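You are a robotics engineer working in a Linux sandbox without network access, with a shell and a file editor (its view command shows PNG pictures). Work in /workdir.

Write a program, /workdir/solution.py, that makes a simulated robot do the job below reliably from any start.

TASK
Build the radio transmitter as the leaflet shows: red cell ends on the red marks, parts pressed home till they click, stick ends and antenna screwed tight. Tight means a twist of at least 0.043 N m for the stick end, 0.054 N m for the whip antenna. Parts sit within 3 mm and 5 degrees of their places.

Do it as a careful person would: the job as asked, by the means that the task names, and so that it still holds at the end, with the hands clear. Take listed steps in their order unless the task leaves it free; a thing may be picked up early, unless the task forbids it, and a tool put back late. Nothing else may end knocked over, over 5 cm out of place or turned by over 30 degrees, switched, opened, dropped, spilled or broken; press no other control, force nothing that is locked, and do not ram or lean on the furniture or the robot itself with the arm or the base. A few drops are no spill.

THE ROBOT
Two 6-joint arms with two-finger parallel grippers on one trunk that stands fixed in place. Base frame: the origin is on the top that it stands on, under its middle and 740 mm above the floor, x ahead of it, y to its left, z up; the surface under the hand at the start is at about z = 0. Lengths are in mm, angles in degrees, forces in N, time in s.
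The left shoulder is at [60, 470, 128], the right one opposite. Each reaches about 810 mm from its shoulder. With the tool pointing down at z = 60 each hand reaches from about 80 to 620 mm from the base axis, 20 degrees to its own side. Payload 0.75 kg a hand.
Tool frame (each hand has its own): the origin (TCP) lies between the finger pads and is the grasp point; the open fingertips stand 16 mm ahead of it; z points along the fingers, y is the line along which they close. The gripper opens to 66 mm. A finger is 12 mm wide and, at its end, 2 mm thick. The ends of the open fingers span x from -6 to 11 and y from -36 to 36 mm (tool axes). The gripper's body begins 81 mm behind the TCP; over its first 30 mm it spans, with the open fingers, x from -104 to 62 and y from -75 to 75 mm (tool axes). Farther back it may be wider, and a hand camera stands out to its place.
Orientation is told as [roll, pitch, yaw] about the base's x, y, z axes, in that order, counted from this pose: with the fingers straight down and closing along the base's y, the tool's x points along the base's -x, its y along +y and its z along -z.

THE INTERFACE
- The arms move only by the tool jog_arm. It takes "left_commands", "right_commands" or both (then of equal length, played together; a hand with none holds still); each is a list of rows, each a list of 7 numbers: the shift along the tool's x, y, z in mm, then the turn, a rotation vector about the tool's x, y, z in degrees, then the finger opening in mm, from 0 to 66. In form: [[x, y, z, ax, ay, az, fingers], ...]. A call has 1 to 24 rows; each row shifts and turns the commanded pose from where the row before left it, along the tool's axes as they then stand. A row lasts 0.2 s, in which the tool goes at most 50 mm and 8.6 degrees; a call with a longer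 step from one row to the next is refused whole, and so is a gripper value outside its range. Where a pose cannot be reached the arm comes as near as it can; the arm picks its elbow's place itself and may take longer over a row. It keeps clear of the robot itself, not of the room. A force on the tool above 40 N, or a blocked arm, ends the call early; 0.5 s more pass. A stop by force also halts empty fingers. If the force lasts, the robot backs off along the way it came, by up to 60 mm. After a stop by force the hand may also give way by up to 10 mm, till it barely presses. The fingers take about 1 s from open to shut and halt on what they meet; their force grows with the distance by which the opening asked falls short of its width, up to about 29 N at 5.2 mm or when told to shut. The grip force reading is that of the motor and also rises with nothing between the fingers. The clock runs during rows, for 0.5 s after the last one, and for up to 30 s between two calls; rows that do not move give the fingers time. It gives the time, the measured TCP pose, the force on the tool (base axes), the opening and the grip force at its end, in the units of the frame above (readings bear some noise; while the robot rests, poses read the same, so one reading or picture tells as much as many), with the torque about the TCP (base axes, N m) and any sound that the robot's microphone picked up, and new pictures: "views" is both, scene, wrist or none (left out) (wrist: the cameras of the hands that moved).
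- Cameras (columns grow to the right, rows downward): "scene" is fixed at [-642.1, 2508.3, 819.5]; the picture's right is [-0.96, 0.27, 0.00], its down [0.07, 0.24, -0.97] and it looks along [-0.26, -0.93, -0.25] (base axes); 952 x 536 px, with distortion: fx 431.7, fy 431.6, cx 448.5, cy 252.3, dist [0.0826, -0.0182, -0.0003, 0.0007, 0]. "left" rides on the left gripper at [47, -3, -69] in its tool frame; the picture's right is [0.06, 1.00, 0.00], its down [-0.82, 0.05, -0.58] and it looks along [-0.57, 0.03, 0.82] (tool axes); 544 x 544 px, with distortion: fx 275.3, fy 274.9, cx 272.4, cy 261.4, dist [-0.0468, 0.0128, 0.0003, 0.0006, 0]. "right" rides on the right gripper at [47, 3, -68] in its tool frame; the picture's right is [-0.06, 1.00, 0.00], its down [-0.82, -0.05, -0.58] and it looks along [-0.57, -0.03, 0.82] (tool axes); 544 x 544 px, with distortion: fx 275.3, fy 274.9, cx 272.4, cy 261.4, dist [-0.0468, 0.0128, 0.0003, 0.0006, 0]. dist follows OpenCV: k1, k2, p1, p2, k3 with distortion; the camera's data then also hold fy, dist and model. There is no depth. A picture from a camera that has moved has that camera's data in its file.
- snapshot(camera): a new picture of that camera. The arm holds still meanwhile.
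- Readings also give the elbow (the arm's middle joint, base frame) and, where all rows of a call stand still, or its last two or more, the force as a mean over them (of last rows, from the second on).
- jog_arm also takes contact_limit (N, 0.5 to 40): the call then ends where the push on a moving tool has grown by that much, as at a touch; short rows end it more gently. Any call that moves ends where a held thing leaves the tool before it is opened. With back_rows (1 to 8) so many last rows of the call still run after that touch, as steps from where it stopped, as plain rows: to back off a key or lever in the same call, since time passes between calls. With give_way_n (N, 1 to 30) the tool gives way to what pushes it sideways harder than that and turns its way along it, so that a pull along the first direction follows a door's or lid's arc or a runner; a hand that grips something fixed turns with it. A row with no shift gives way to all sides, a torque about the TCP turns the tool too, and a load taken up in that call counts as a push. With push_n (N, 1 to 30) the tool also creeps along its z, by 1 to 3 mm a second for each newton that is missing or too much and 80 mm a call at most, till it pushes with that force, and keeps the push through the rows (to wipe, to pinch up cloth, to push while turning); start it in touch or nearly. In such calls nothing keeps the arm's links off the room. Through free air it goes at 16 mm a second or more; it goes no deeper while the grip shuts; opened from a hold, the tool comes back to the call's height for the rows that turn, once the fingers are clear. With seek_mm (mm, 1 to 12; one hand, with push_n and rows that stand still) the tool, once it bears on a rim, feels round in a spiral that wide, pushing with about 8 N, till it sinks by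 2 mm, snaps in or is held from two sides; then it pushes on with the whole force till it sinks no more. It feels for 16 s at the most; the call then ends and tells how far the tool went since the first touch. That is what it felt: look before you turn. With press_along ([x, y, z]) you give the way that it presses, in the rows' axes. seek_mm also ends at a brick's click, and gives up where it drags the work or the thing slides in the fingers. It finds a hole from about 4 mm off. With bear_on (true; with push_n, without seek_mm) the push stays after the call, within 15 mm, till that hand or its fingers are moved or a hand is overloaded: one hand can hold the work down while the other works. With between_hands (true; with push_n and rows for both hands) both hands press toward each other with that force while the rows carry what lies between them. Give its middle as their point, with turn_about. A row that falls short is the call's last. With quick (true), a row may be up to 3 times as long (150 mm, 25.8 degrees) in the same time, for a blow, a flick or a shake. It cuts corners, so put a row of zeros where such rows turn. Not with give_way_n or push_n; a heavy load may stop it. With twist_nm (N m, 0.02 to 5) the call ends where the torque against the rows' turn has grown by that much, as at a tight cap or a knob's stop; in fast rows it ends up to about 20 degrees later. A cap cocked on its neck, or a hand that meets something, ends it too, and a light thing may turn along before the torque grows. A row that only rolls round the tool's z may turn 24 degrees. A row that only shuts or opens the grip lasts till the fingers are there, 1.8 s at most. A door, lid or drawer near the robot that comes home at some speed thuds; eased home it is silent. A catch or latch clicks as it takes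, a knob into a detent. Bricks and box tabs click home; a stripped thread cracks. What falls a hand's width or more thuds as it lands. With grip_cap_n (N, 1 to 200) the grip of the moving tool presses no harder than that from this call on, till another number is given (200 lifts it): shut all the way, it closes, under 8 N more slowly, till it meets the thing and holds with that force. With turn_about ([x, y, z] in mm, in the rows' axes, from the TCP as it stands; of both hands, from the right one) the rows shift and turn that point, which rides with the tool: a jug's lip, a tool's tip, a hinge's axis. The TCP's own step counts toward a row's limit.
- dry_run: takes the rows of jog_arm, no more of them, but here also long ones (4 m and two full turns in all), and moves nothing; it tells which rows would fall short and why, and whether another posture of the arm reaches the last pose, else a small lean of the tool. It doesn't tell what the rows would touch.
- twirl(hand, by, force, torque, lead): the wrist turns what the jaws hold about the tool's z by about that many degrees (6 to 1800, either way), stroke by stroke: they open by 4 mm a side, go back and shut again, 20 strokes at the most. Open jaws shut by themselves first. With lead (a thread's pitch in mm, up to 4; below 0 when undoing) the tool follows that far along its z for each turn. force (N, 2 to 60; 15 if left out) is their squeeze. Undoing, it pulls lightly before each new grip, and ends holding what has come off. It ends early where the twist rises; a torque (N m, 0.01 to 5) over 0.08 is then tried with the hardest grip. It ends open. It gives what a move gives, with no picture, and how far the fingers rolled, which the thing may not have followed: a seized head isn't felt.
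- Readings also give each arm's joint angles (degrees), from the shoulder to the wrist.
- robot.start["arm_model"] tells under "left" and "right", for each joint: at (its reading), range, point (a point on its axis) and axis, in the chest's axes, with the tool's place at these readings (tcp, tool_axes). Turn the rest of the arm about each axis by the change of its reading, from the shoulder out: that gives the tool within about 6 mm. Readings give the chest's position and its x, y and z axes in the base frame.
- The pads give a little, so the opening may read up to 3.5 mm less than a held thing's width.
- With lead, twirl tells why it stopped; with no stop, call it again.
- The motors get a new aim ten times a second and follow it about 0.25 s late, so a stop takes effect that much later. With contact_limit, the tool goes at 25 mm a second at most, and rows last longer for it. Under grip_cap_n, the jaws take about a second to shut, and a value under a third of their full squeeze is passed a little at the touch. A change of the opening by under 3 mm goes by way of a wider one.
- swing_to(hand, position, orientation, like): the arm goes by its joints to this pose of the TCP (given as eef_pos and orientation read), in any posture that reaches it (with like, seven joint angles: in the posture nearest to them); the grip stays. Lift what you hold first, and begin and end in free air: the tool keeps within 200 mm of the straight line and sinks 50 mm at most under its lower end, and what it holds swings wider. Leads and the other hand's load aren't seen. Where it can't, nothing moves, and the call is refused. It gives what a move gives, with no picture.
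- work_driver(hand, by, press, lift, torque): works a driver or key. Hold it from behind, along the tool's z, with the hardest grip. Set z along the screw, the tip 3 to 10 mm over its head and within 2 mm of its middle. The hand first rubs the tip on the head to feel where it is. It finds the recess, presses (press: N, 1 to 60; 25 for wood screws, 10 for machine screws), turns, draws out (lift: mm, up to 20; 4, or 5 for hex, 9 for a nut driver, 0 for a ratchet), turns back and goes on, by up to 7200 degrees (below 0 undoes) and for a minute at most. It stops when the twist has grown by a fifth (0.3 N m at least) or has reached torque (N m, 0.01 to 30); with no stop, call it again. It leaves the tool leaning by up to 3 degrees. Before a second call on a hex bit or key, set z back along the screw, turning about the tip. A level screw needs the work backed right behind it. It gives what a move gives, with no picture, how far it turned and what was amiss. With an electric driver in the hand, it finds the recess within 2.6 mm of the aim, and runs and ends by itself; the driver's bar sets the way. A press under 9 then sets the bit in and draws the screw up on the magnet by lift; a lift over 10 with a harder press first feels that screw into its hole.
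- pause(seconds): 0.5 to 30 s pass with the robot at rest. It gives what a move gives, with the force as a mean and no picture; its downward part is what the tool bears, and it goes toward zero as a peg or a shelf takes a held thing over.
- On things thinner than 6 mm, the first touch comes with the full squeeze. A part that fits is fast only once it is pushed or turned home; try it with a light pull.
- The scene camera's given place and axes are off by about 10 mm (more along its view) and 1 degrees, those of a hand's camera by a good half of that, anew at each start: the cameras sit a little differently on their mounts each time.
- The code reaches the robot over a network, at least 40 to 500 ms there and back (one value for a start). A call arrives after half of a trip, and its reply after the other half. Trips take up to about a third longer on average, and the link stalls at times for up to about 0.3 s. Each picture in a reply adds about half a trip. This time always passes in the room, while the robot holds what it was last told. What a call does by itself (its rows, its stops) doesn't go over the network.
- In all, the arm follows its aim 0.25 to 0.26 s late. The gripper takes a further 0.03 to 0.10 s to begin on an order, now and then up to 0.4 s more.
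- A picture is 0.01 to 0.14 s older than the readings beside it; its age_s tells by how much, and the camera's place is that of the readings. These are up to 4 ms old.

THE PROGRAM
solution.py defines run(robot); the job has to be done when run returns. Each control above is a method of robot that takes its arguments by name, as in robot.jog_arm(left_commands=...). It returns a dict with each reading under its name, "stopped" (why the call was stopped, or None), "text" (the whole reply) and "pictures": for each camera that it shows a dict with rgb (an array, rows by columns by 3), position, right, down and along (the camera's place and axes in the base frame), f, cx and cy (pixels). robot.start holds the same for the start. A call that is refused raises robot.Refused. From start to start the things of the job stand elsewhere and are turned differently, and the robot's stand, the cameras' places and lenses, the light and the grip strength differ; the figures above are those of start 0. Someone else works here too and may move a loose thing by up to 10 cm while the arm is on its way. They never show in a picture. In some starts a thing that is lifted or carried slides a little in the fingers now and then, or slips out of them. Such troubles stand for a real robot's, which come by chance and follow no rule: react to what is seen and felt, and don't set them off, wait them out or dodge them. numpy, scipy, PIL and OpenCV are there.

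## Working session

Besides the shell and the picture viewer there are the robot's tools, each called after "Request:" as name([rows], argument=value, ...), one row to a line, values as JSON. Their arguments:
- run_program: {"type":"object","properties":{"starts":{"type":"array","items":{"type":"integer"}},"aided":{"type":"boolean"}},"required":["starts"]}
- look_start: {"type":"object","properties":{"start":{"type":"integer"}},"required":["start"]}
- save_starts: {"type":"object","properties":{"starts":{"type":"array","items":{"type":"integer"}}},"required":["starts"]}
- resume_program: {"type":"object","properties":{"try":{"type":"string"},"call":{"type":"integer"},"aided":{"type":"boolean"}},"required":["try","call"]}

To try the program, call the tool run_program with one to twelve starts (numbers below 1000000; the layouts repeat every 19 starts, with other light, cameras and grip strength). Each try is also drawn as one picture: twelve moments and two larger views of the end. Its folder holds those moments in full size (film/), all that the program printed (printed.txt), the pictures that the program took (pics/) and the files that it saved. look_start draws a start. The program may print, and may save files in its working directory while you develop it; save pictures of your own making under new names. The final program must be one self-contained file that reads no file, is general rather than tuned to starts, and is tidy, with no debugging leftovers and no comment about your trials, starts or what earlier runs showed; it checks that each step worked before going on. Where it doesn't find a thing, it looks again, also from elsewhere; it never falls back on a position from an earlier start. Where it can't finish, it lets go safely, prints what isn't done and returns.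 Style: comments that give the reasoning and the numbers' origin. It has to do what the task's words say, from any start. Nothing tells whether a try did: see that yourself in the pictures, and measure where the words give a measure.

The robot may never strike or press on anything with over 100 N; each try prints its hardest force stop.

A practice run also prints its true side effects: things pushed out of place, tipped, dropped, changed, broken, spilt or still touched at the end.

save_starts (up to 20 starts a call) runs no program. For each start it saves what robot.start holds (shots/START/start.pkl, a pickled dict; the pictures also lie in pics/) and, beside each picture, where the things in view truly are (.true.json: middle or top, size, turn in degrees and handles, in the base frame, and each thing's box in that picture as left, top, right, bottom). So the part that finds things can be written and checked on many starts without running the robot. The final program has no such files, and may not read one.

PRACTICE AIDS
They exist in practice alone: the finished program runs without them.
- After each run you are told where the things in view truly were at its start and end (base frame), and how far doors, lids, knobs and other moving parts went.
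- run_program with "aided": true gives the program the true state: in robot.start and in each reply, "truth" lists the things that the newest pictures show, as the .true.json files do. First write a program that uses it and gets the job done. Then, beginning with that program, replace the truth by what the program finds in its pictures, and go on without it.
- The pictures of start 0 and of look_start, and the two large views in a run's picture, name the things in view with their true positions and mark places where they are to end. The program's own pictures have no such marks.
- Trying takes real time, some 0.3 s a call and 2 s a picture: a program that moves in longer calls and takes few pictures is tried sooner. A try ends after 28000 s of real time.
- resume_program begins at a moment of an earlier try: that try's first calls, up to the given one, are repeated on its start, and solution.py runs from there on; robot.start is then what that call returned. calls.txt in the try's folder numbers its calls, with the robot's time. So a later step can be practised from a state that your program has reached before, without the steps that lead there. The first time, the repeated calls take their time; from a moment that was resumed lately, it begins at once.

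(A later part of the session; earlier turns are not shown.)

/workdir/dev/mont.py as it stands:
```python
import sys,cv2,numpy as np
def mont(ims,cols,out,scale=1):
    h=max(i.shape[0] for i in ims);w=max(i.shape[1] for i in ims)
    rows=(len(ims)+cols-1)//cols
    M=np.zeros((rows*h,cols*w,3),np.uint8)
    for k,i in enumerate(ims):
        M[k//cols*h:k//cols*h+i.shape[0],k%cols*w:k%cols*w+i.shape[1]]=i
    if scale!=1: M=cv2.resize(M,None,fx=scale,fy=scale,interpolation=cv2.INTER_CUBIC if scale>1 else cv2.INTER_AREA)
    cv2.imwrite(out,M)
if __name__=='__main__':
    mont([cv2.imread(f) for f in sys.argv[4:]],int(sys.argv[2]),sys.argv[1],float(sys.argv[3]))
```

Request:
run_program(starts=[412,413,414,415,416,417,418,419,420,421,422,423], aided=false)

```text
start 412: the program ran to its end; ended at 1126 s after 461 calls; force stops 0; side effects: none; picture: runs/047_start412/film.png
truly, at the start (base frame, mm): transmitter case middle [334.0, 0.0, 20.0], turned -90.0 degrees; stick gimbal middle [195.0, 112.0, 23.0], turned 162.0 degrees; stick gimbal middle [177.0, 33.0, 23.0], turned -155.0 degrees; screen module middle [452.0, 182.0, 11.0], turned 2.0 degrees; gimbal bezel middle [353.0, 162.0, 8.0], turned 158.0 degrees; button module middle [463.0, 60.0, 14.0], turned -122.0 degrees; round cell middle [355.0, -139.0, 9.0], turned 156.0 degrees; gimbal bezel middle [327.0, 243.0, 8.0], turned -76.0 degrees; stick end middle [429.0, 61.0, 8.0], turned -74.0 degrees; button module middle [434.0, -250.0, 14.0], turned 46.0 degrees; trim wheel middle [234.0, -290.0, 8.0], turned -93.0 degrees; round cell middle [124.0, -121.0, 9.0], turned 66.0 degrees; battery cover middle [473.0, -133.0, 11.0], turned -107.0 degrees; whip antenna middle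 [490.0, -240.0, 48.0], turned -90.0 degrees; drone battery middle [290.0, -330.0, 11.0], turned -84.0 degrees; flight controller middle [380.0, -330.0, 4.0], turned -102.0 degrees
truly, at the end (base frame, mm): transmitter case middle [332.0, -3.0, 20.0], turned -90.0 degrees; stick gimbal middle [342.0, 53.0, 43.0], turned -180.0 degrees; screen module middle [338.0, -3.0, 31.0], turned -90.0 degrees; gimbal bezel middle [342.0, 53.0, 38.0], turned 90.0 degrees; button module middle [385.0, 75.0, 33.0], turned -91.0 degrees; trim wheel middle [385.0, 39.0, 38.0], turned -2.0 degrees; gimbal bezel middle [342.0, -59.0, 38.0], turned 0.0 degrees; stick end middle [342.0, 53.0, 66.0], turned -160.0 degrees; battery cover middle [284.0, -3.0, 31.0], turned -90.0 degrees; whip antenna middle [385.0, -3.0, 73.0], turned -94.0 degrees; propeller tube middle [297.0, 425.0, 43.0], turned -90.0 degrees; field battery middle [225.0, 415.0, 28.0], turned -115.0 degrees; drone battery middle [290.0, -330.0, 11.0], turned -84.0 degrees; top deck middle [316.0, -410.0, 16.0], turned -90.0 degrees; cell checker middle [223.0, 488.0, 30.0], turned -90.0 degrees; field battery middle [295.0, 495.0, 28.0], turned -20.0 degrees
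The transmitter is built.

start 413: the program ran to its end; ended at 1430 s after 563 calls; force stops 0; side effects: none; picture: runs/047_start413/film.png
truly, at the start (base frame, mm): transmitter case middle [377.0, 77.0, 20.0], turned -82.0 degrees; stick gimbal middle [353.0, 387.0, 23.0], turned 58.0 degrees; screen module middle [473.0, 248.0, 11.0], turned 88.0 degrees; gimbal bezel middle [247.0, 363.0, 8.0], turned -89.0 degrees; button module middle [449.0, -117.0, 14.0], turned -10.0 degrees; trim wheel middle [380.0, 218.0, 8.0], turned -32.0 degrees; round cell middle [197.0, -79.0, 9.0], turned 120.0 degrees; stick end middle [625.0, -161.0, 8.0], turned 163.0 degrees; trim wheel middle [506.0, -219.0, 8.0], turned -125.0 degrees; round cell middle [359.0, -159.0, 9.0], turned 107.0 degrees; battery cover middle [218.0, 58.0, 11.0], turned -73.0 degrees; whip antenna middle [490.0, -140.0, 48.0], turned -90.0 degrees; drone battery middle [290.0, -230.0, 11.0], turned -84.0 degrees; flight controller middle [380.0, -230.0, 4.0], turned -102.0 degrees; nose camera middle [457.0, -232.0, 11.0], turned -60.0 degrees; transmitter leaflet middle [644.0, 119.0, 133.0], turned -89.0 degrees
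truly, at the end (base frame, mm): transmitter case middle [365.0, 86.0, 20.0], turned -84.0 degrees; stick gimbal middle [381.0, 31.0, 43.0], turned 6.0 degrees; stick gimbal middle [369.0, 142.0, 43.0], turned -174.0 degrees; screen module middle [371.0, 86.0, 31.0], turned -84.0 degrees; gimbal bezel middle [369.0, 143.0, 38.0], turned -174.0 degrees; stick end middle [381.0, 31.0, 66.0], turned -146.0 degrees; trim wheel middle [413.0, 133.0, 38.0], turned -55.0 degrees; gimbal bezel middle [381.0, 31.0, 38.0], turned 96.0 degrees; stick end middle [369.0, 142.0, 66.0], turned 179.0 degrees; button module middle [410.0, 169.0, 34.0], turned -86.0 degrees; trim wheel middle [422.0, 50.0, 38.0], turned -88.0 degrees; battery cover middle [317.0, 81.0, 31.0], turned -84.0 degrees; whip antenna middle [418.0, 91.0, 73.0], turned -134.0 degrees; top deck middle [316.0, -310.0, 16.0], turned -90.0 degrees; propeller tube middle [297.0, 525.0, 43.0], turned -90.0 degrees; quadcopter frame middle [365.0, -480.0, 36.0], turned -90.0 degrees
The transmitter is built.

start 414: the program ran to its end; ended at 1121 s after 461 calls; force stops 0; side effects: none; picture: runs/047_start414/film.png
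truly, at the start (base frame, mm): transmitter case middle [199.0, 58.0, 20.0], turned -158.0 degrees; stick gimbal middle [209.0, 213.0, 23.0], turned 151.0 degrees; stick gimbal middle [357.0, 206.0, 23.0], turned -10.0 degrees; screen module middle [153.0, 285.0, 11.0], turned 162.0 degrees; gimbal bezel middle [288.0, 213.0, 8.0], turned -177.0 degrees; stick end middle [362.0, -142.0, 8.0], turned -40.0 degrees; button module middle [402.0, -50.0, 14.0], turned -72.0 degrees; trim wheel middle [408.0, -162.0, 8.0], turned 64.0 degrees; round cell middle [249.0, -201.0, 9.0], turned -143.0 degrees; gimbal bezel middle [435.0, 288.0, 8.0], turned -62.0 degrees; button module middle [407.0, 4.0, 14.0], turned -3.0 degrees; trim wheel middle [483.0, -119.0, 8.0], turned -48.0 degrees; round cell middle [535.0, -241.0, 9.0], turned -11.0 degrees; battery cover middle [479.0, 71.0, 11.0], turned -77.0 degrees; whip antenna middle [490.0, -190.0, 48.0], turned -90.0 degrees; drone battery middle [290.0, -280.0, 11.0], turned -84.0 degrees
truly, at the end (base frame, mm): transmitter case middle [195.0, 50.0, 20.0], turned -160.0 degrees; stick gimbal middle [251.0, 60.0, 43.0], turned -160.0 degrees; stick gimbal middle [146.0, 22.0, 43.0], turned 20.0 degrees; screen module middle [197.0, 45.0, 31.0], turned -160.0 degrees; gimbal bezel middle [251.0, 60.0, 38.0], turned -160.0 degrees; stick end middle [251.0, 60.0, 66.0], turned 14.0 degrees; trim wheel middle [253.0, 15.0, 38.0], turned 24.0 degrees; gimbal bezel middle [146.0, 22.0, 38.0], turned 20.0 degrees; button module middle [287.0, 27.0, 34.0], turned 19.0 degrees; trim wheel middle [174.0, -14.0, 38.0], turned 2.0 degrees; battery cover middle [179.0, 95.0, 31.0], turned -160.0 degrees; whip antenna middle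 [213.0, 0.0, 73.0], turned -31.0 degrees; propeller tube middle [297.0, 475.0, 43.0], turned -90.0 degrees; top deck middle [316.0, -360.0, 16.0], turned -90.0 degrees; field battery middle [225.0, 465.0, 28.0], turned -115.0 degrees; drone battery middle [290.0, -280.0, 11.0], turned -84.0 degrees
Trouble: the wheel is not where it was.
The transmitter is built.

start 415: the program ran to its end; ended at 1156 s after 491 calls; force stops 0; side effects: none; picture: runs/047_start415/film.png
truly, at the start (base frame, mm): transmitter case middle [237.0, 7.0, 20.0], turned 13.0 degrees; stick gimbal middle [227.0, 227.0, 23.0], turned -31.0 degrees; stick gimbal middle [455.0, -85.0, 23.0], turned -131.0 degrees; screen module middle [463.0, 370.0, 11.0], turned -34.0 degrees; gimbal bezel middle [411.0, 255.0, 8.0], turned 55.0 degrees; stick end middle [460.0, 150.0, 8.0], turned 36.0 degrees; button module middle [442.0, -159.0, 14.0], turned 86.0 degrees; trim wheel middle [321.0, -222.0, 8.0], turned -37.0 degrees; round cell middle [329.0, 168.0, 9.0], turned 26.0 degrees; gimbal bezel middle [197.0, 353.0, 8.0], turned 68.0 degrees; stick end middle [449.0, -241.0, 8.0], turned -44.0 degrees; button module middle [554.0, -268.0, 14.0], turned -49.0 degrees; trim wheel middle [258.0, -205.0, 8.0], turned -71.0 degrees; round cell middle [171.0, -161.0, 9.0], turned 152.0 degrees; battery cover middle [381.0, -18.0, 11.0], turned -91.0 degrees; whip antenna middle [490.0, -190.0, 48.0], turned -90.0 degrees
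truly, at the end (base frame, mm): transmitter case middle [232.0, 13.0, 20.0], turned 15.0 degrees; stick gimbal middle [283.0, 36.0, 43.0], turned 15.0 degrees; stick gimbal middle [175.0, 8.0, 43.0], turned 15.0 degrees; screen module middle [230.0, 19.0, 31.0], turned 15.0 degrees; gimbal bezel middle [175.0, 8.0, 38.0], turned 105.0 degrees; stick end middle [283.0, 36.0, 66.0], turned -30.0 degrees; button module middle [293.0, 84.0, 34.0], turned -165.0 degrees; trim wheel middle [259.0, 75.0, 38.0], turned 9.0 degrees; gimbal bezel middle [283.0, 37.0, 38.0], turned 105.0 degrees; button module middle [143.0, 44.0, 34.0], turned 14.0 degrees; trim wheel middle [177.0, 53.0, 38.0], turned -56.0 degrees; battery cover middle [244.0, -34.0, 31.0], turned -165.0 degrees; whip antenna middle [218.0, 64.0, 73.0], turned -45.0 degrees; propeller tube middle [297.0, 475.0, 43.0], turned -90.0 degrees; top deck middle [316.0, -360.0, 16.0], turned -90.0 degrees; field battery middle [225.0, 465.0, 28.0], turned -115.0 degrees
The transmitter is built.

start 416: the program ran to its end; ended at 1150 s after 504 calls; force stops 0; side effects: none; picture: runs/047_start416/film.png
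truly, at the start (base frame, mm): transmitter case middle [352.0, -13.0, 20.0], turned -96.0 degrees; stick gimbal middle [312.0, 209.0, 23.0], turned 30.0 degrees; stick gimbal middle [413.0, 249.0, 23.0], turned 174.0 degrees; screen module middle [460.0, 315.0, 11.0], turned 89.0 degrees; gimbal bezel middle [98.0, 148.0, 8.0], turned 31.0 degrees; stick end middle [499.0, -189.0, 8.0], turned -146.0 degrees; button module middle [405.0, -181.0, 14.0], turned 42.0 degrees; trim wheel middle [225.0, 82.0, 8.0], turned -173.0 degrees; round cell middle [183.0, 31.0, 9.0], turned -83.0 degrees; gimbal bezel middle [459.0, 175.0, 8.0], turned -76.0 degrees; stick end middle [369.0, -164.0, 8.0], turned -137.0 degrees; button module middle [509.0, 35.0, 14.0], turned 113.0 degrees; trim wheel middle [376.0, -232.0, 8.0], turned -155.0 degrees; round cell middle [164.0, -123.0, 9.0], turned -172.0 degrees; battery cover middle [464.0, 19.0, 11.0], turned -90.0 degrees; whip antenna middle [490.0, -240.0, 48.0], turned -90.0 degrees
truly, at the end (base frame, mm): transmitter case middle [338.0, -14.0, 20.0], turned -98.0 degrees; stick gimbal middle [356.0, 41.0, 43.0], turned 82.0 degrees; stick gimbal middle [341.0, -70.0, 43.0], turned -7.0 degrees; screen module middle [344.0, -14.0, 31.0], turned -97.0 degrees; gimbal bezel middle [341.0, -70.0, 38.0], turned -8.0 degrees; stick end middle [356.0, 41.0, 66.0], turned -27.0 degrees; button module middle [381.0, -98.0, 34.0], turned 82.0 degrees; trim wheel middle [396.0, 21.0, 38.0], turned 179.0 degrees; gimbal bezel middle [356.0, 41.0, 38.0], turned -97.0 degrees; stick end middle [341.0, -70.0, 66.0], turned -83.0 degrees; button module middle [401.0, 57.0, 33.0], turned 81.0 degrees; trim wheel middle [385.0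, -62.0, 38.0], turned -133.0 degrees; battery cover middle [291.0, -7.0, 31.0], turned -97.0 degrees; whip antenna middle [391.0, -20.0, 73.0], turned -46.0 degrees; propeller tube middle [297.0, 425.0, 43.0], turned -90.0 degrees; field battery middle [225.0, 415.0, 28.0], turned -115.0 degrees
The transmitter is built.

start 417: the program ran to its end; ended at 1045 s after 453 calls; force stops 0; side effects: none; picture: runs/047_start417/film.png
truly, at the start (base frame, mm): transmitter case middle [288.0, 20.0, 20.0], turned 179.0 degrees; stick gimbal middle [301.0, 184.0, 23.0], turned -120.0 degrees; stick gimbal middle [405.0, 292.0, 23.0], turned 29.0 degrees; screen module middle [446.0, 221.0, 11.0], turned -108.0 degrees; gimbal bezel middle [376.0, 370.0, 8.0], turned -74.0 degrees; stick end middle [443.0, -82.0, 8.0], turned -170.0 degrees; button module middle [442.0, -141.0, 14.0], turned 179.0 degrees; trim wheel middle [418.0, 20.0, 8.0], turned 144.0 degrees; round cell middle [107.0, 91.0, 9.0], turned 159.0 degrees; gimbal bezel middle [124.0, 191.0, 8.0], turned 110.0 degrees; stick end middle [471.0, -241.0, 8.0], turned -25.0 degrees; button module middle [403.0, -112.0, 14.0], turned -121.0 degrees; trim wheel middle [159.0, -169.0, 8.0], turned 27.0 degrees; round cell middle [263.0, -124.0, 14.0], turned -156.0 degrees; battery cover middle [473.0, 73.0, 11.0], turned -94.0 degrees; whip antenna middle [490.0, -190.0, 48.0], turned -90.0 degrees
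truly, at the end (base frame, mm): transmitter case middle [282.0, 14.0, 20.0], turned 177.0 degrees; stick gimbal middle [226.0, 7.0, 43.0], turned -94.0 degrees; stick gimbal middle [337.0, 1.0, 43.0], turned -3.0 degrees; screen module middle [282.0, 8.0, 31.0], turned 177.0 degrees; gimbal bezel middle [338.0, 1.0, 38.0], turned 87.0 degrees; stick end middle [337.0, 1.0, 66.0], turned -148.0 degrees; button module middle [202.0, -35.0, 33.0], turned 176.0 degrees; trim wheel middle [237.0, -37.0, 38.0], turned 112.0 degrees; gimbal bezel middle [226.0, 7.0, 38.0], turned 176.0 degrees; stick end middle [226.0, 7.0, 66.0], turned 32.0 degrees; button module middle [357.0, -44.0, 33.0], turned 178.0 degrees; trim wheel middle [321.0, -41.0, 38.0], turned 25.0 degrees; battery cover middle [285.0, 62.0, 31.0], turned -3.0 degrees; whip antenna middle [279.0, -39.0, 73.0], turned -77.0 degrees; propeller tube middle [297.0, 475.0, 43.0], turned -90.0 degrees; top deck middle [316.0, -360.0, 16.0], turned -90.0 degrees
The transmitter is built.

start 418: the program ran to its end; ended at 1544 s after 595 calls; force stops 0; side effects: none; picture: runs/047_start418/film.png
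truly, at the start (base frame, mm): transmitter case middle [334.0, 50.0, 20.0], turned -90.0 degrees; stick gimbal middle [489.0, 283.0, 23.0], turned -86.0 degrees; stick gimbal middle [171.0, 247.0, 23.0], turned 12.0 degrees; screen module middle [235.0, 196.0, 11.0], turned -81.0 degrees; gimbal bezel middle [310.0, 246.0, 8.0], turned 152.0 degrees; stick end middle [468.0, 207.0, 8.0], turned -179.0 degrees; button module middle [211.0, -307.0, 14.0], turned 172.0 degrees; trim wheel middle [507.0, -55.0, 8.0], turned 178.0 degrees; round cell middle [102.0, -30.0, 9.0], turned -158.0 degrees; gimbal bezel middle [98.0, 92.0, 8.0], turned -10.0 degrees; stick end middle [393.0, -71.0, 8.0], turned -162.0 degrees; button module middle [364.0, -212.0, 14.0], turned -86.0 degrees; trim wheel middle [437.0, -215.0, 8.0], turned -92.0 degrees; round cell middle [219.0, -5.0, 9.0], turned -114.0 degrees; battery cover middle [444.0, -28.0, 11.0], turned -97.0 degrees; whip antenna middle [490.0, -190.0, 48.0], turned -90.0 degrees
truly, at the end (base frame, mm): transmitter case middle [329.0, 47.0, 20.0], turned -94.0 degrees; stick gimbal middle [342.0, 102.0, 43.0], turned 176.0 degrees; stick gimbal middle [335.0, -9.0, 43.0], turned -4.0 degrees; screen module middle [335.0, 47.0, 31.0], turned -94.0 degrees; gimbal bezel middle [343.0, 102.0, 38.0], turned 86.0 degrees; stick end middle [342.0, 102.0, 66.0], turned 149.0 degrees; button module middle [387.0, 121.0, 34.0], turned -94.0 degrees; trim wheel middle [385.0, 85.0, 38.0], turned -156.0 degrees; gimbal bezel middle [335.0, -9.0, 38.0], turned -4.0 degrees; stick end middle [335.0, -9.0, 66.0], turned -161.0 degrees; button module middle [376.0, -34.0, 34.0], turned -94.0 degrees; trim wheel middle [379.0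, 1.0, 38.0], turned -65.0 degrees; battery cover middle [281.0, 51.0, 31.0], turned -94.0 degrees; whip antenna middle [382.0, 43.0, 73.0], turned 34.0 degrees; propeller tube middle [297.0, 475.0, 43.0], turned -90.0 degrees; top deck middle [316.0, -360.0, 16.0], turned -90.0 degrees
Trouble: a pose is out of reach.
Trouble: a pose is out of reach.
The transmitter is built.

start 419: the program ran to its end; ended at 1237 s after 497 calls; force stops 0; side effects: none; picture: runs/047_start419/film.png
truly, at the start (base frame, mm): transmitter case middle [314.0, 13.0, 20.0], turned -95.0 degrees; stick gimbal middle [389.0, 174.0, 23.0], turned -20.0 degrees; stick gimbal middle [303.0, 315.0, 23.0], turned 132.0 degrees; screen module middle [132.0, 146.0, 11.0], turned -17.0 degrees; gimbal bezel middle [144.0, -10.0, 8.0], turned 113.0 degrees; button module middle [414.0, -98.0, 14.0], turned -67.0 degrees; trim wheel middle [282.0, 188.0, 8.0], turned -152.0 degrees; round cell middle [198.0, -149.0, 9.0], turned 113.0 degrees; gimbal bezel middle [172.0, 303.0, 8.0], turned 30.0 degrees; stick end middle [289.0, 145.0, 8.0], turned -175.0 degrees; button module middle [456.0, -229.0, 14.0], turned 45.0 degrees; trim wheel middle [575.0, -258.0, 8.0], turned -1.0 degrees; round cell middle [340.0, -203.0, 9.0], turned 25.0 degrees; battery cover middle [463.0, 18.0, 11.0], turned 67.0 degrees; whip antenna middle [490.0, -190.0, 48.0], turned -90.0 degrees; drone battery middle [290.0, -280.0, 11.0], turned -84.0 degrees
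truly, at the end (base frame, mm): transmitter case middle [312.0, 7.0, 20.0], turned -96.0 degrees; stick gimbal middle [316.0, -50.0, 43.0], turned -5.0 degrees; stick gimbal middle [327.0, 62.0, 43.0], turned 175.0 degrees; screen module middle [318.0, 6.0, 31.0], turned -95.0 degrees; gimbal bezel middle [317.0, -50.0, 38.0], turned 85.0 degrees; button module middle [372.0, 79.0, 33.0], turned -96.0 degrees; trim wheel middle [369.0, 43.0, 38.0], turned -157.0 degrees; gimbal bezel middle [327.0, 62.0, 38.0], turned -5.0 degrees; stick end middle [327.0, 62.0, 66.0], turned 154.0 degrees; battery cover middle [264.0, 11.0, 31.0], turned 84.0 degrees; whip antenna middle [365.0, 2.0, 73.0], turned -148.0 degrees; propeller tube middle [297.0, 475.0, 43.0], turned -90.0 degrees; top deck middle [316.0, -360.0, 16.0], turned -90.0 degrees; field battery middle [225.0, 465.0, 28.0], turned -115.0 degrees; drone battery middle [290.0, -280.0, 11.0], turned -84.0 degrees; cell checker middle [223.0, 538.0, 30.0], turned -90.0 degrees
Trouble: the screen is not where it was.
The transmitter is built.

start 420: the program ran to its end; ended at 1230 s after 535 calls; force stops 0; side effects: none; picture: runs/047_start420/film.png
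truly, at the start (base frame, mm): transmitter case middle [334.0, 50.0, 20.0], turned -90.0 degrees; stick gimbal middle [344.0, 283.0, 23.0], turned 83.0 degrees; stick gimbal middle [420.0, 227.0, 23.0], turned 55.0 degrees; screen module middle [477.0, 326.0, 11.0], turned -50.0 degrees; gimbal bezel middle [148.0, 194.0, 8.0], turned 122.0 degrees; stick end middle [433.0, -56.0, 8.0], turned -56.0 degrees; button module middle [462.0, -132.0, 14.0], turned -138.0 degrees; trim wheel middle [176.0, 24.0, 8.0], turned -134.0 degrees; round cell middle [233.0, -116.0, 9.0], turned 85.0 degrees; gimbal bezel middle [369.0, 406.0, 8.0], turned 51.0 degrees; stick end middle [416.0, -103.0, 8.0], turned 136.0 degrees; button module middle [368.0, -139.0, 14.0], turned -43.0 degrees; trim wheel middle [298.0, -202.0, 8.0], turned 59.0 degrees; round cell middle [177.0, 98.0, 9.0], turned 118.0 degrees; battery cover middle [475.0, 55.0, 11.0], turned -86.0 degrees; whip antenna middle [490.0, -190.0, 48.0], turned -90.0 degrees
truly, at the end (base frame, mm): transmitter case middle [327.0, 43.0, 20.0], turned -94.0 degrees; stick gimbal middle [333.0, -13.0, 43.0], turned 86.0 degrees; stick gimbal middle [340.0, 98.0, 43.0], turned -3.0 degrees; screen module middle [333.0, 43.0, 31.0], turned -93.0 degrees; gimbal bezel middle [340.0, 98.0, 38.0], turned 86.0 degrees; stick end middle [340.0, 98.0, 66.0], turned -56.0 degrees; button module middle [384.0, 118.0, 33.0], turned -94.0 degrees; trim wheel middle [382.0, 82.0, 38.0], turned -107.0 degrees; gimbal bezel middle [333.0, -14.0, 38.0], turned 86.0 degrees; stick end middle [333.0, -13.0, 66.0], turned 169.0 degrees; button module middle [375.0, -38.0, 34.0], turned -93.0 degrees; trim wheel middle [377.0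, -2.0, 38.0], turned 55.0 degrees; battery cover middle [279.0, 46.0, 31.0], turned -94.0 degrees; whip antenna middle [379.0, 40.0, 73.0], turned -22.0 degrees; propeller tube middle [297.0, 475.0, 43.0], turned -90.0 degrees; top deck middle [316.0, -360.0, 16.0], turned -90.0 degrees
Trouble: the button is not where it was.
The transmitter is built.

start 421: the program ran to its end; ended at 1372 s after 525 calls; force stops 0; side effects: none; picture: runs/047_start421/film.png
truly, at the start (base frame, mm): transmitter case middle [353.0, 31.0, 20.0], turned -90.0 degrees; stick gimbal middle [211.0, 83.0, 23.0], turned 157.0 degrees; stick gimbal middle [290.0, 183.0, 23.0], turned 62.0 degrees; screen module middle [180.0, 166.0, 11.0], turned 176.0 degrees; gimbal bezel middle [431.0, 238.0, 8.0], turned -20.0 degrees; stick end middle [448.0, -238.0, 8.0], turned 142.0 degrees; button module middle [475.0, -98.0, 14.0], turned 90.0 degrees; trim wheel middle [216.0, -114.0, 8.0], turned 93.0 degrees; round cell middle [414.0, -127.0, 9.0], turned 165.0 degrees; gimbal bezel middle [157.0, 274.0, 8.0], turned -35.0 degrees; stick end middle [242.0, -14.0, 8.0], turned -147.0 degrees; button module middle [453.0, -61.0, 14.0], turned -96.0 degrees; trim wheel middle [176.0, -68.0, 8.0], turned -47.0 degrees; round cell middle [377.0, -188.0, 9.0], turned 162.0 degrees; battery cover middle [482.0, 57.0, 11.0], turned 100.0 degrees; whip antenna middle [490.0, -190.0, 48.0], turned -90.0 degrees
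truly, at the end (base frame, mm): transmitter case middle [349.0, 31.0, 20.0], turned -89.0 degrees; stick gimbal middle [359.0, -25.0, 43.0], turned -180.0 degrees; stick gimbal middle [358.0, 87.0, 43.0], turned 91.0 degrees; screen module middle [355.0, 31.0, 31.0], turned -89.0 degrees; gimbal bezel middle [358.0, 87.0, 38.0], turned -90.0 degrees; stick end middle [359.0, -25.0, 66.0], turned -158.0 degrees; button module middle [402.0, -47.0, 33.0], turned 91.0 degrees; trim wheel middle [402.0, -11.0, 38.0], turned 123.0 degrees; gimbal bezel middle [359.0, -25.0, 38.0], turned -89.0 degrees; stick end middle [358.0, 87.0, 66.0], turned -139.0 degrees; button module middle [401.0, 109.0, 34.0], turned 90.0 degrees; trim wheel middle [401.0, 73.0, 38.0], turned -51.0 degrees; battery cover middle [301.0, 30.0, 31.0], turned 91.0 degrees; whip antenna middle [402.0, 31.0, 73.0], turned -65.0 degrees; propeller tube middle [297.0, 475.0, 43.0], turned -90.0 degrees; top deck middle [316.0, -360.0, 16.0], turned -90.0 degrees
Trouble: the wheel is not where it was.
The transmitter is built.

start 422: the program ran to its end; ended at 1254 s after 480 calls; force stops 0; side effects: none; picture: runs/047_start422/film.png
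truly, at the start (base frame, mm): transmitter case middle [344.0, 76.0, 20.0], turned -91.0 degrees; stick gimbal middle [226.0, 103.0, 23.0], turned 62.0 degrees; stick gimbal middle [333.0, 218.0, 23.0], turned 50.0 degrees; screen module middle [477.0, 95.0, 11.0], turned -49.0 degrees; gimbal bezel middle [429.0, 231.0, 8.0], turned -35.0 degrees; stick end middle [478.0, -146.0, 8.0], turned -154.0 degrees; button module middle [168.0, 170.0, 14.0], turned 105.0 degrees; trim wheel middle [485.0, -24.0, 8.0], turned -113.0 degrees; round cell middle [184.0, -236.0, 9.0], turned 169.0 degrees; gimbal bezel middle [124.0, 261.0, 8.0], turned -2.0 degrees; stick end middle [180.0, 5.0, 8.0], turned 128.0 degrees; button module middle [465.0, -84.0, 14.0], turned 138.0 degrees; trim wheel middle [158.0, -36.0, 8.0], turned -28.0 degrees; round cell middle [315.0, -202.0, 9.0], turned 36.0 degrees; battery cover middle [379.0, 341.0, 11.0], turned -159.0 degrees; whip antenna middle [490.0, -190.0, 48.0], turned -90.0 degrees
truly, at the end (base frame, mm): transmitter case middle [341.0, 75.0, 20.0], turned -89.0 degrees; stick gimbal middle [352.0, 19.0, 43.0], turned 90.0 degrees; stick gimbal middle [349.0, 131.0, 43.0], turned 90.0 degrees; screen module middle [347.0, 75.0, 31.0], turned -89.0 degrees; gimbal bezel middle [349.0, 131.0, 38.0], turned -88.0 degrees; stick end middle [349.0, 131.0, 66.0], turned -93.0 degrees; button module middle [392.0, 154.0, 33.0], turned 91.0 degrees; trim wheel middle [393.0, 118.0, 38.0], turned -112.0 degrees; gimbal bezel middle [352.0, 19.0, 38.0], turned -179.0 degrees; stick end middle [352.0, 19.0, 66.0], turned 128.0 degrees; button module middle [395.0, -2.0, 34.0], turned 91.0 degrees; trim wheel middle [394.0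, 34.0, 38.0], turned -14.0 degrees; battery cover middle [293.0, 74.0, 31.0], turned 91.0 degrees; whip antenna middle [394.0, 76.0, 73.0], turned -85.0 degrees; top deck middle [316.0, -360.0, 16.0], turned -90.0 degrees; propeller tube middle [297.0, 475.0, 43.0], turned -90.0 degrees
Trouble: the wheel is not where it was.
The transmitter is built.

start 423: the program ran to its end; ended at 1404 s after 580 calls; force stops 0; side effects: none; picture: runs/047_start423/film.png
truly, at the start (base frame, mm): transmitter case middle [324.0, 51.0, 20.0], turned -100.0 degrees; stick gimbal middle [374.0, 215.0, 23.0], turned 149.0 degrees; stick gimbal middle [163.0, 85.0, 23.0], turned 22.0 degrees; screen module middle [474.0, 211.0, 11.0], turned -49.0 degrees; gimbal bezel middle [197.0, 330.0, 8.0], turned -32.0 degrees; stick end middle [200.0, -76.0, 8.0], turned 86.0 degrees; button module middle [485.0, -65.0, 14.0], turned 103.0 degrees; trim wheel middle [406.0, -208.0, 8.0], turned -28.0 degrees; round cell middle [231.0, -207.0, 9.0], turned 46.0 degrees; gimbal bezel middle [194.0, 225.0, 8.0], turned -134.0 degrees; stick end middle [431.0, -102.0, 8.0], turned 5.0 degrees; button module middle [207.0, -25.0, 14.0], turned -122.0 degrees; trim wheel middle [634.0, -198.0, 8.0], turned -95.0 degrees; round cell middle [137.0, -42.0, 9.0], turned -166.0 degrees; battery cover middle [450.0, 70.0, 11.0], turned -92.0 degrees; whip antenna middle [490.0, -190.0, 48.0], turned -90.0 degrees
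truly, at the end (base frame, mm): transmitter case middle [316.0, 49.0, 20.0], turned -102.0 degrees; stick gimbal middle [337.0, 101.0, 43.0], turned 169.0 degrees; stick gimbal middle [315.0, -8.0, 43.0], turned -11.0 degrees; screen module middle [322.0, 47.0, 31.0], turned -101.0 degrees; gimbal bezel middle [315.0, -8.0, 38.0], turned -102.0 degrees; stick end middle [315.0, -8.0, 66.0], turned 109.0 degrees; button module middle [352.0, -39.0, 33.0], turned 80.0 degrees; trim wheel middle [360.0, -3.0, 38.0], turned 20.0 degrees; gimbal bezel middle [337.0, 101.0, 38.0], turned 168.0 degrees; stick end middle [337.0, 101.0, 66.0], turned 46.0 degrees; button module middle [384.0, 114.0, 34.0], turned -102.0 degrees; trim wheel middle [377.0, 79.0, 38.0], turned -107.0 degrees; battery cover middle [269.0, 58.0, 31.0], turned -102.0 degrees; whip antenna middle [368.0, 38.0, 73.0], turned 161.0 degrees; propeller tube middle [297.0, 475.0, 43.0], turned -90.0 degrees; top deck middle [316.0, -360.0, 16.0], turned -90.0 degrees
Trouble: the wheel does not get to the case.
Trouble: the cell is not where it was.
The transmitter is built.
```

```bash
cd /workdir; cat dev/ends.py; python dev/ends.py 047; cp solution.py dev/final_047.py; ls runs/047_start423; for s in 413 418 423; do echo == $s; cat runs/047_start$s/printed.txt | head -20; done
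```

```text
"""montages of an unaided run: last close picture of the case, and the last one that shows the cells"""
import sys,glob,cv2,numpy as np,json
sys.path.insert(0,'/workdir/dev')
from mont import mont
run=sys.argv[1]
A=[];B=[]
for d in sorted(glob.glob(f'/workdir/runs/{run}_start*')):
    fs=sorted(glob.glob(d+'/pics/*.png'),key=lambda f:int(f.split('/')[-1].split('_')[0]))
    fs=[f for f in fs if 'scene' not in f]
    s=d.split('start')[-1]
    def lab(f):
        im=cv2.imread(f)[:420]; cv2.putText(im,s+' '+f.split('/')[-1][:-4],(5,22),0,0.7,(0,255,255),2); return im
    # the antenna's in_place look is the highest of the last ones
    last=max(fs[-8:],key=lambda f:json.load(open(f[:-4]+'.json'))['position'][2])
    A.append(lab(last))
    cnt=[]
    for f in fs:
        h=cv2.cvtColor(cv2.imread(f),cv2.COLOR_BGR2HSV)
        cnt.append(((h[...,0]>122)&(h[...,0]<150)&(h[...,1]>90)&(h[...,2]>35)).sum())
    cnt=np.array(cnt); big=np.flatnonzero(cnt>0.35*cnt.max())
    k=big[-1]
    B.append(lab(fs[k]))
mont(A,4,f'/workdir/tmp/{run}_end.png',0.85); mont(B,4,f'/workdir/tmp/{run}_cells.png',0.85)
calls.txt
film
film.png
pics
printed.txt
solution.py
== 413
The transmitter is built.
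== 418
Trouble: a pose is out of reach.
Trouble: a pose is out of reach.
The transmitter is built.
== 423
Trouble: the wheel does not get to the case.
Trouble: the cell is not where it was.
The transmitter is built.
```

View /workdir/tmp/047_end.png

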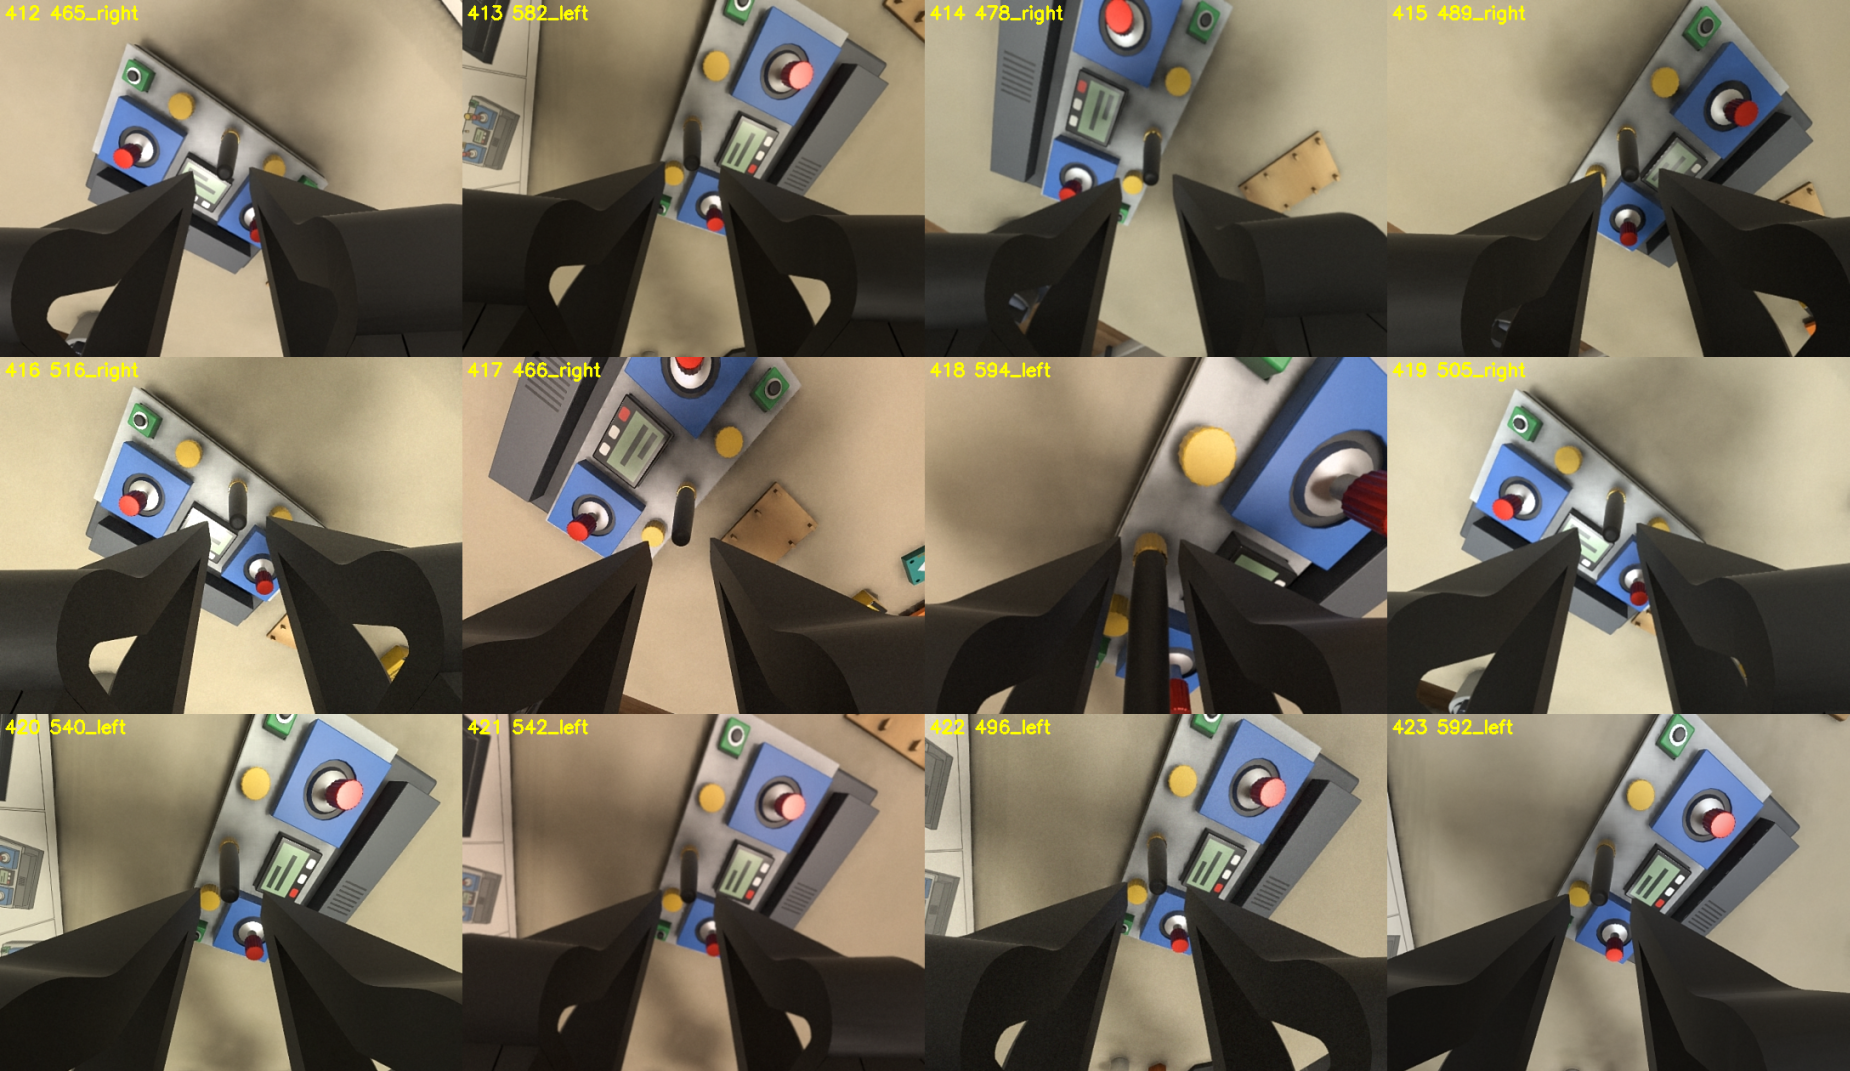

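View /workdir/tmp/047_cells.png

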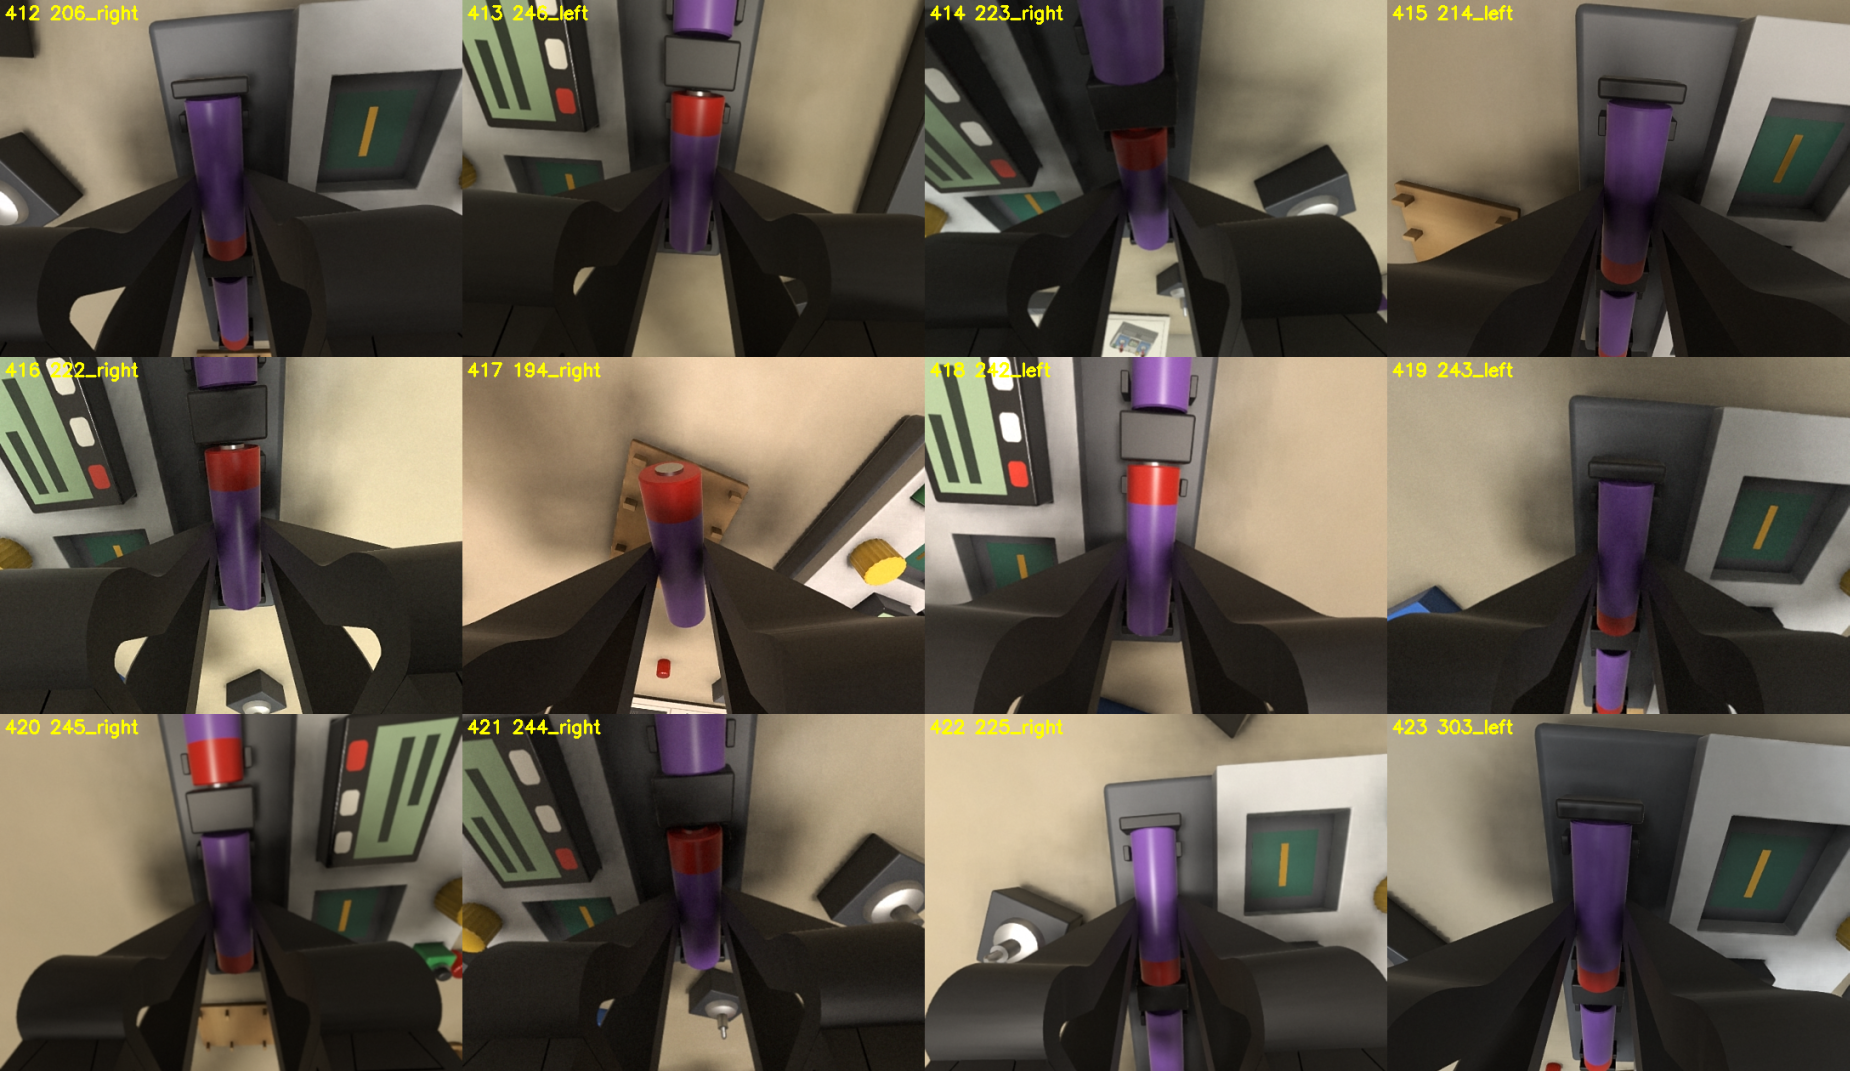

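```bash
cd /workdir; cat dev/pm.py; ls runs/047_start417/pics/*.png | sed 's/.*\///' | sort -n | awk -F_ '$1>150 && $1<260' | tr '\n' ' '; echo; head -5 runs/047_start418/calls.txt | cut -c1-300; for s in 412 413 414 415 416 417 418 419 420 421 422 423; do echo "== $s"; grep -n -i -E "thud|left the|leaves|crack|slip" runs/047_start$s/calls.txt | cut -c1-220 | head; done
```

```text
import sys,glob,cv2,json
sys.path.insert(0,'/workdir/dev')
from mont import mont
d=glob.glob('/workdir/runs/'+sys.argv[1]+'*')[0]
ims=[]
for n in sys.argv[5:]:
    f=glob.glob(d+'/pics/%03d_*.png'%int(n))[0]
    im=cv2.imread(f);p=json.load(open(f[:-4]+'.json'))['position']
    cv2.putText(im,f.split('/')[-1][:-4]+' %d %d %d'%tuple(p),(5,22),0,0.7,(0,255,255),2);ims.append(im)
mont(ims,int(sys.argv[3]),'/workdir/tmp/'+sys.argv[2]+'.png',float(sys.argv[4]))
155_left.png 156_left.png 158_left.png 159_left.png 163_left.png 168_left.png 174_left.png 175_left.png 176_left.png 181_left.png 188_right.png 194_right.png 195_right.png 196_right.png 200_right.png 208_left.png 214_left.png 215_left.png 216_left.png 222_left.png 227_left.png 234_left.png 235_left.png 236_left.png 241_left.png 245_left.png 247_left.png 253_left.png 254_left.png 255_left.png 
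1 1.1 s swing_to
2 3.7 s jog_arm
3 5.2 s jog_arm
4 6.2 s jog_arm
5 7.7 s jog_arm
== 412
== 413
== 414
== 415
== 416
== 417
== 418
== 419
== 420
== 421
== 422
== 423
```

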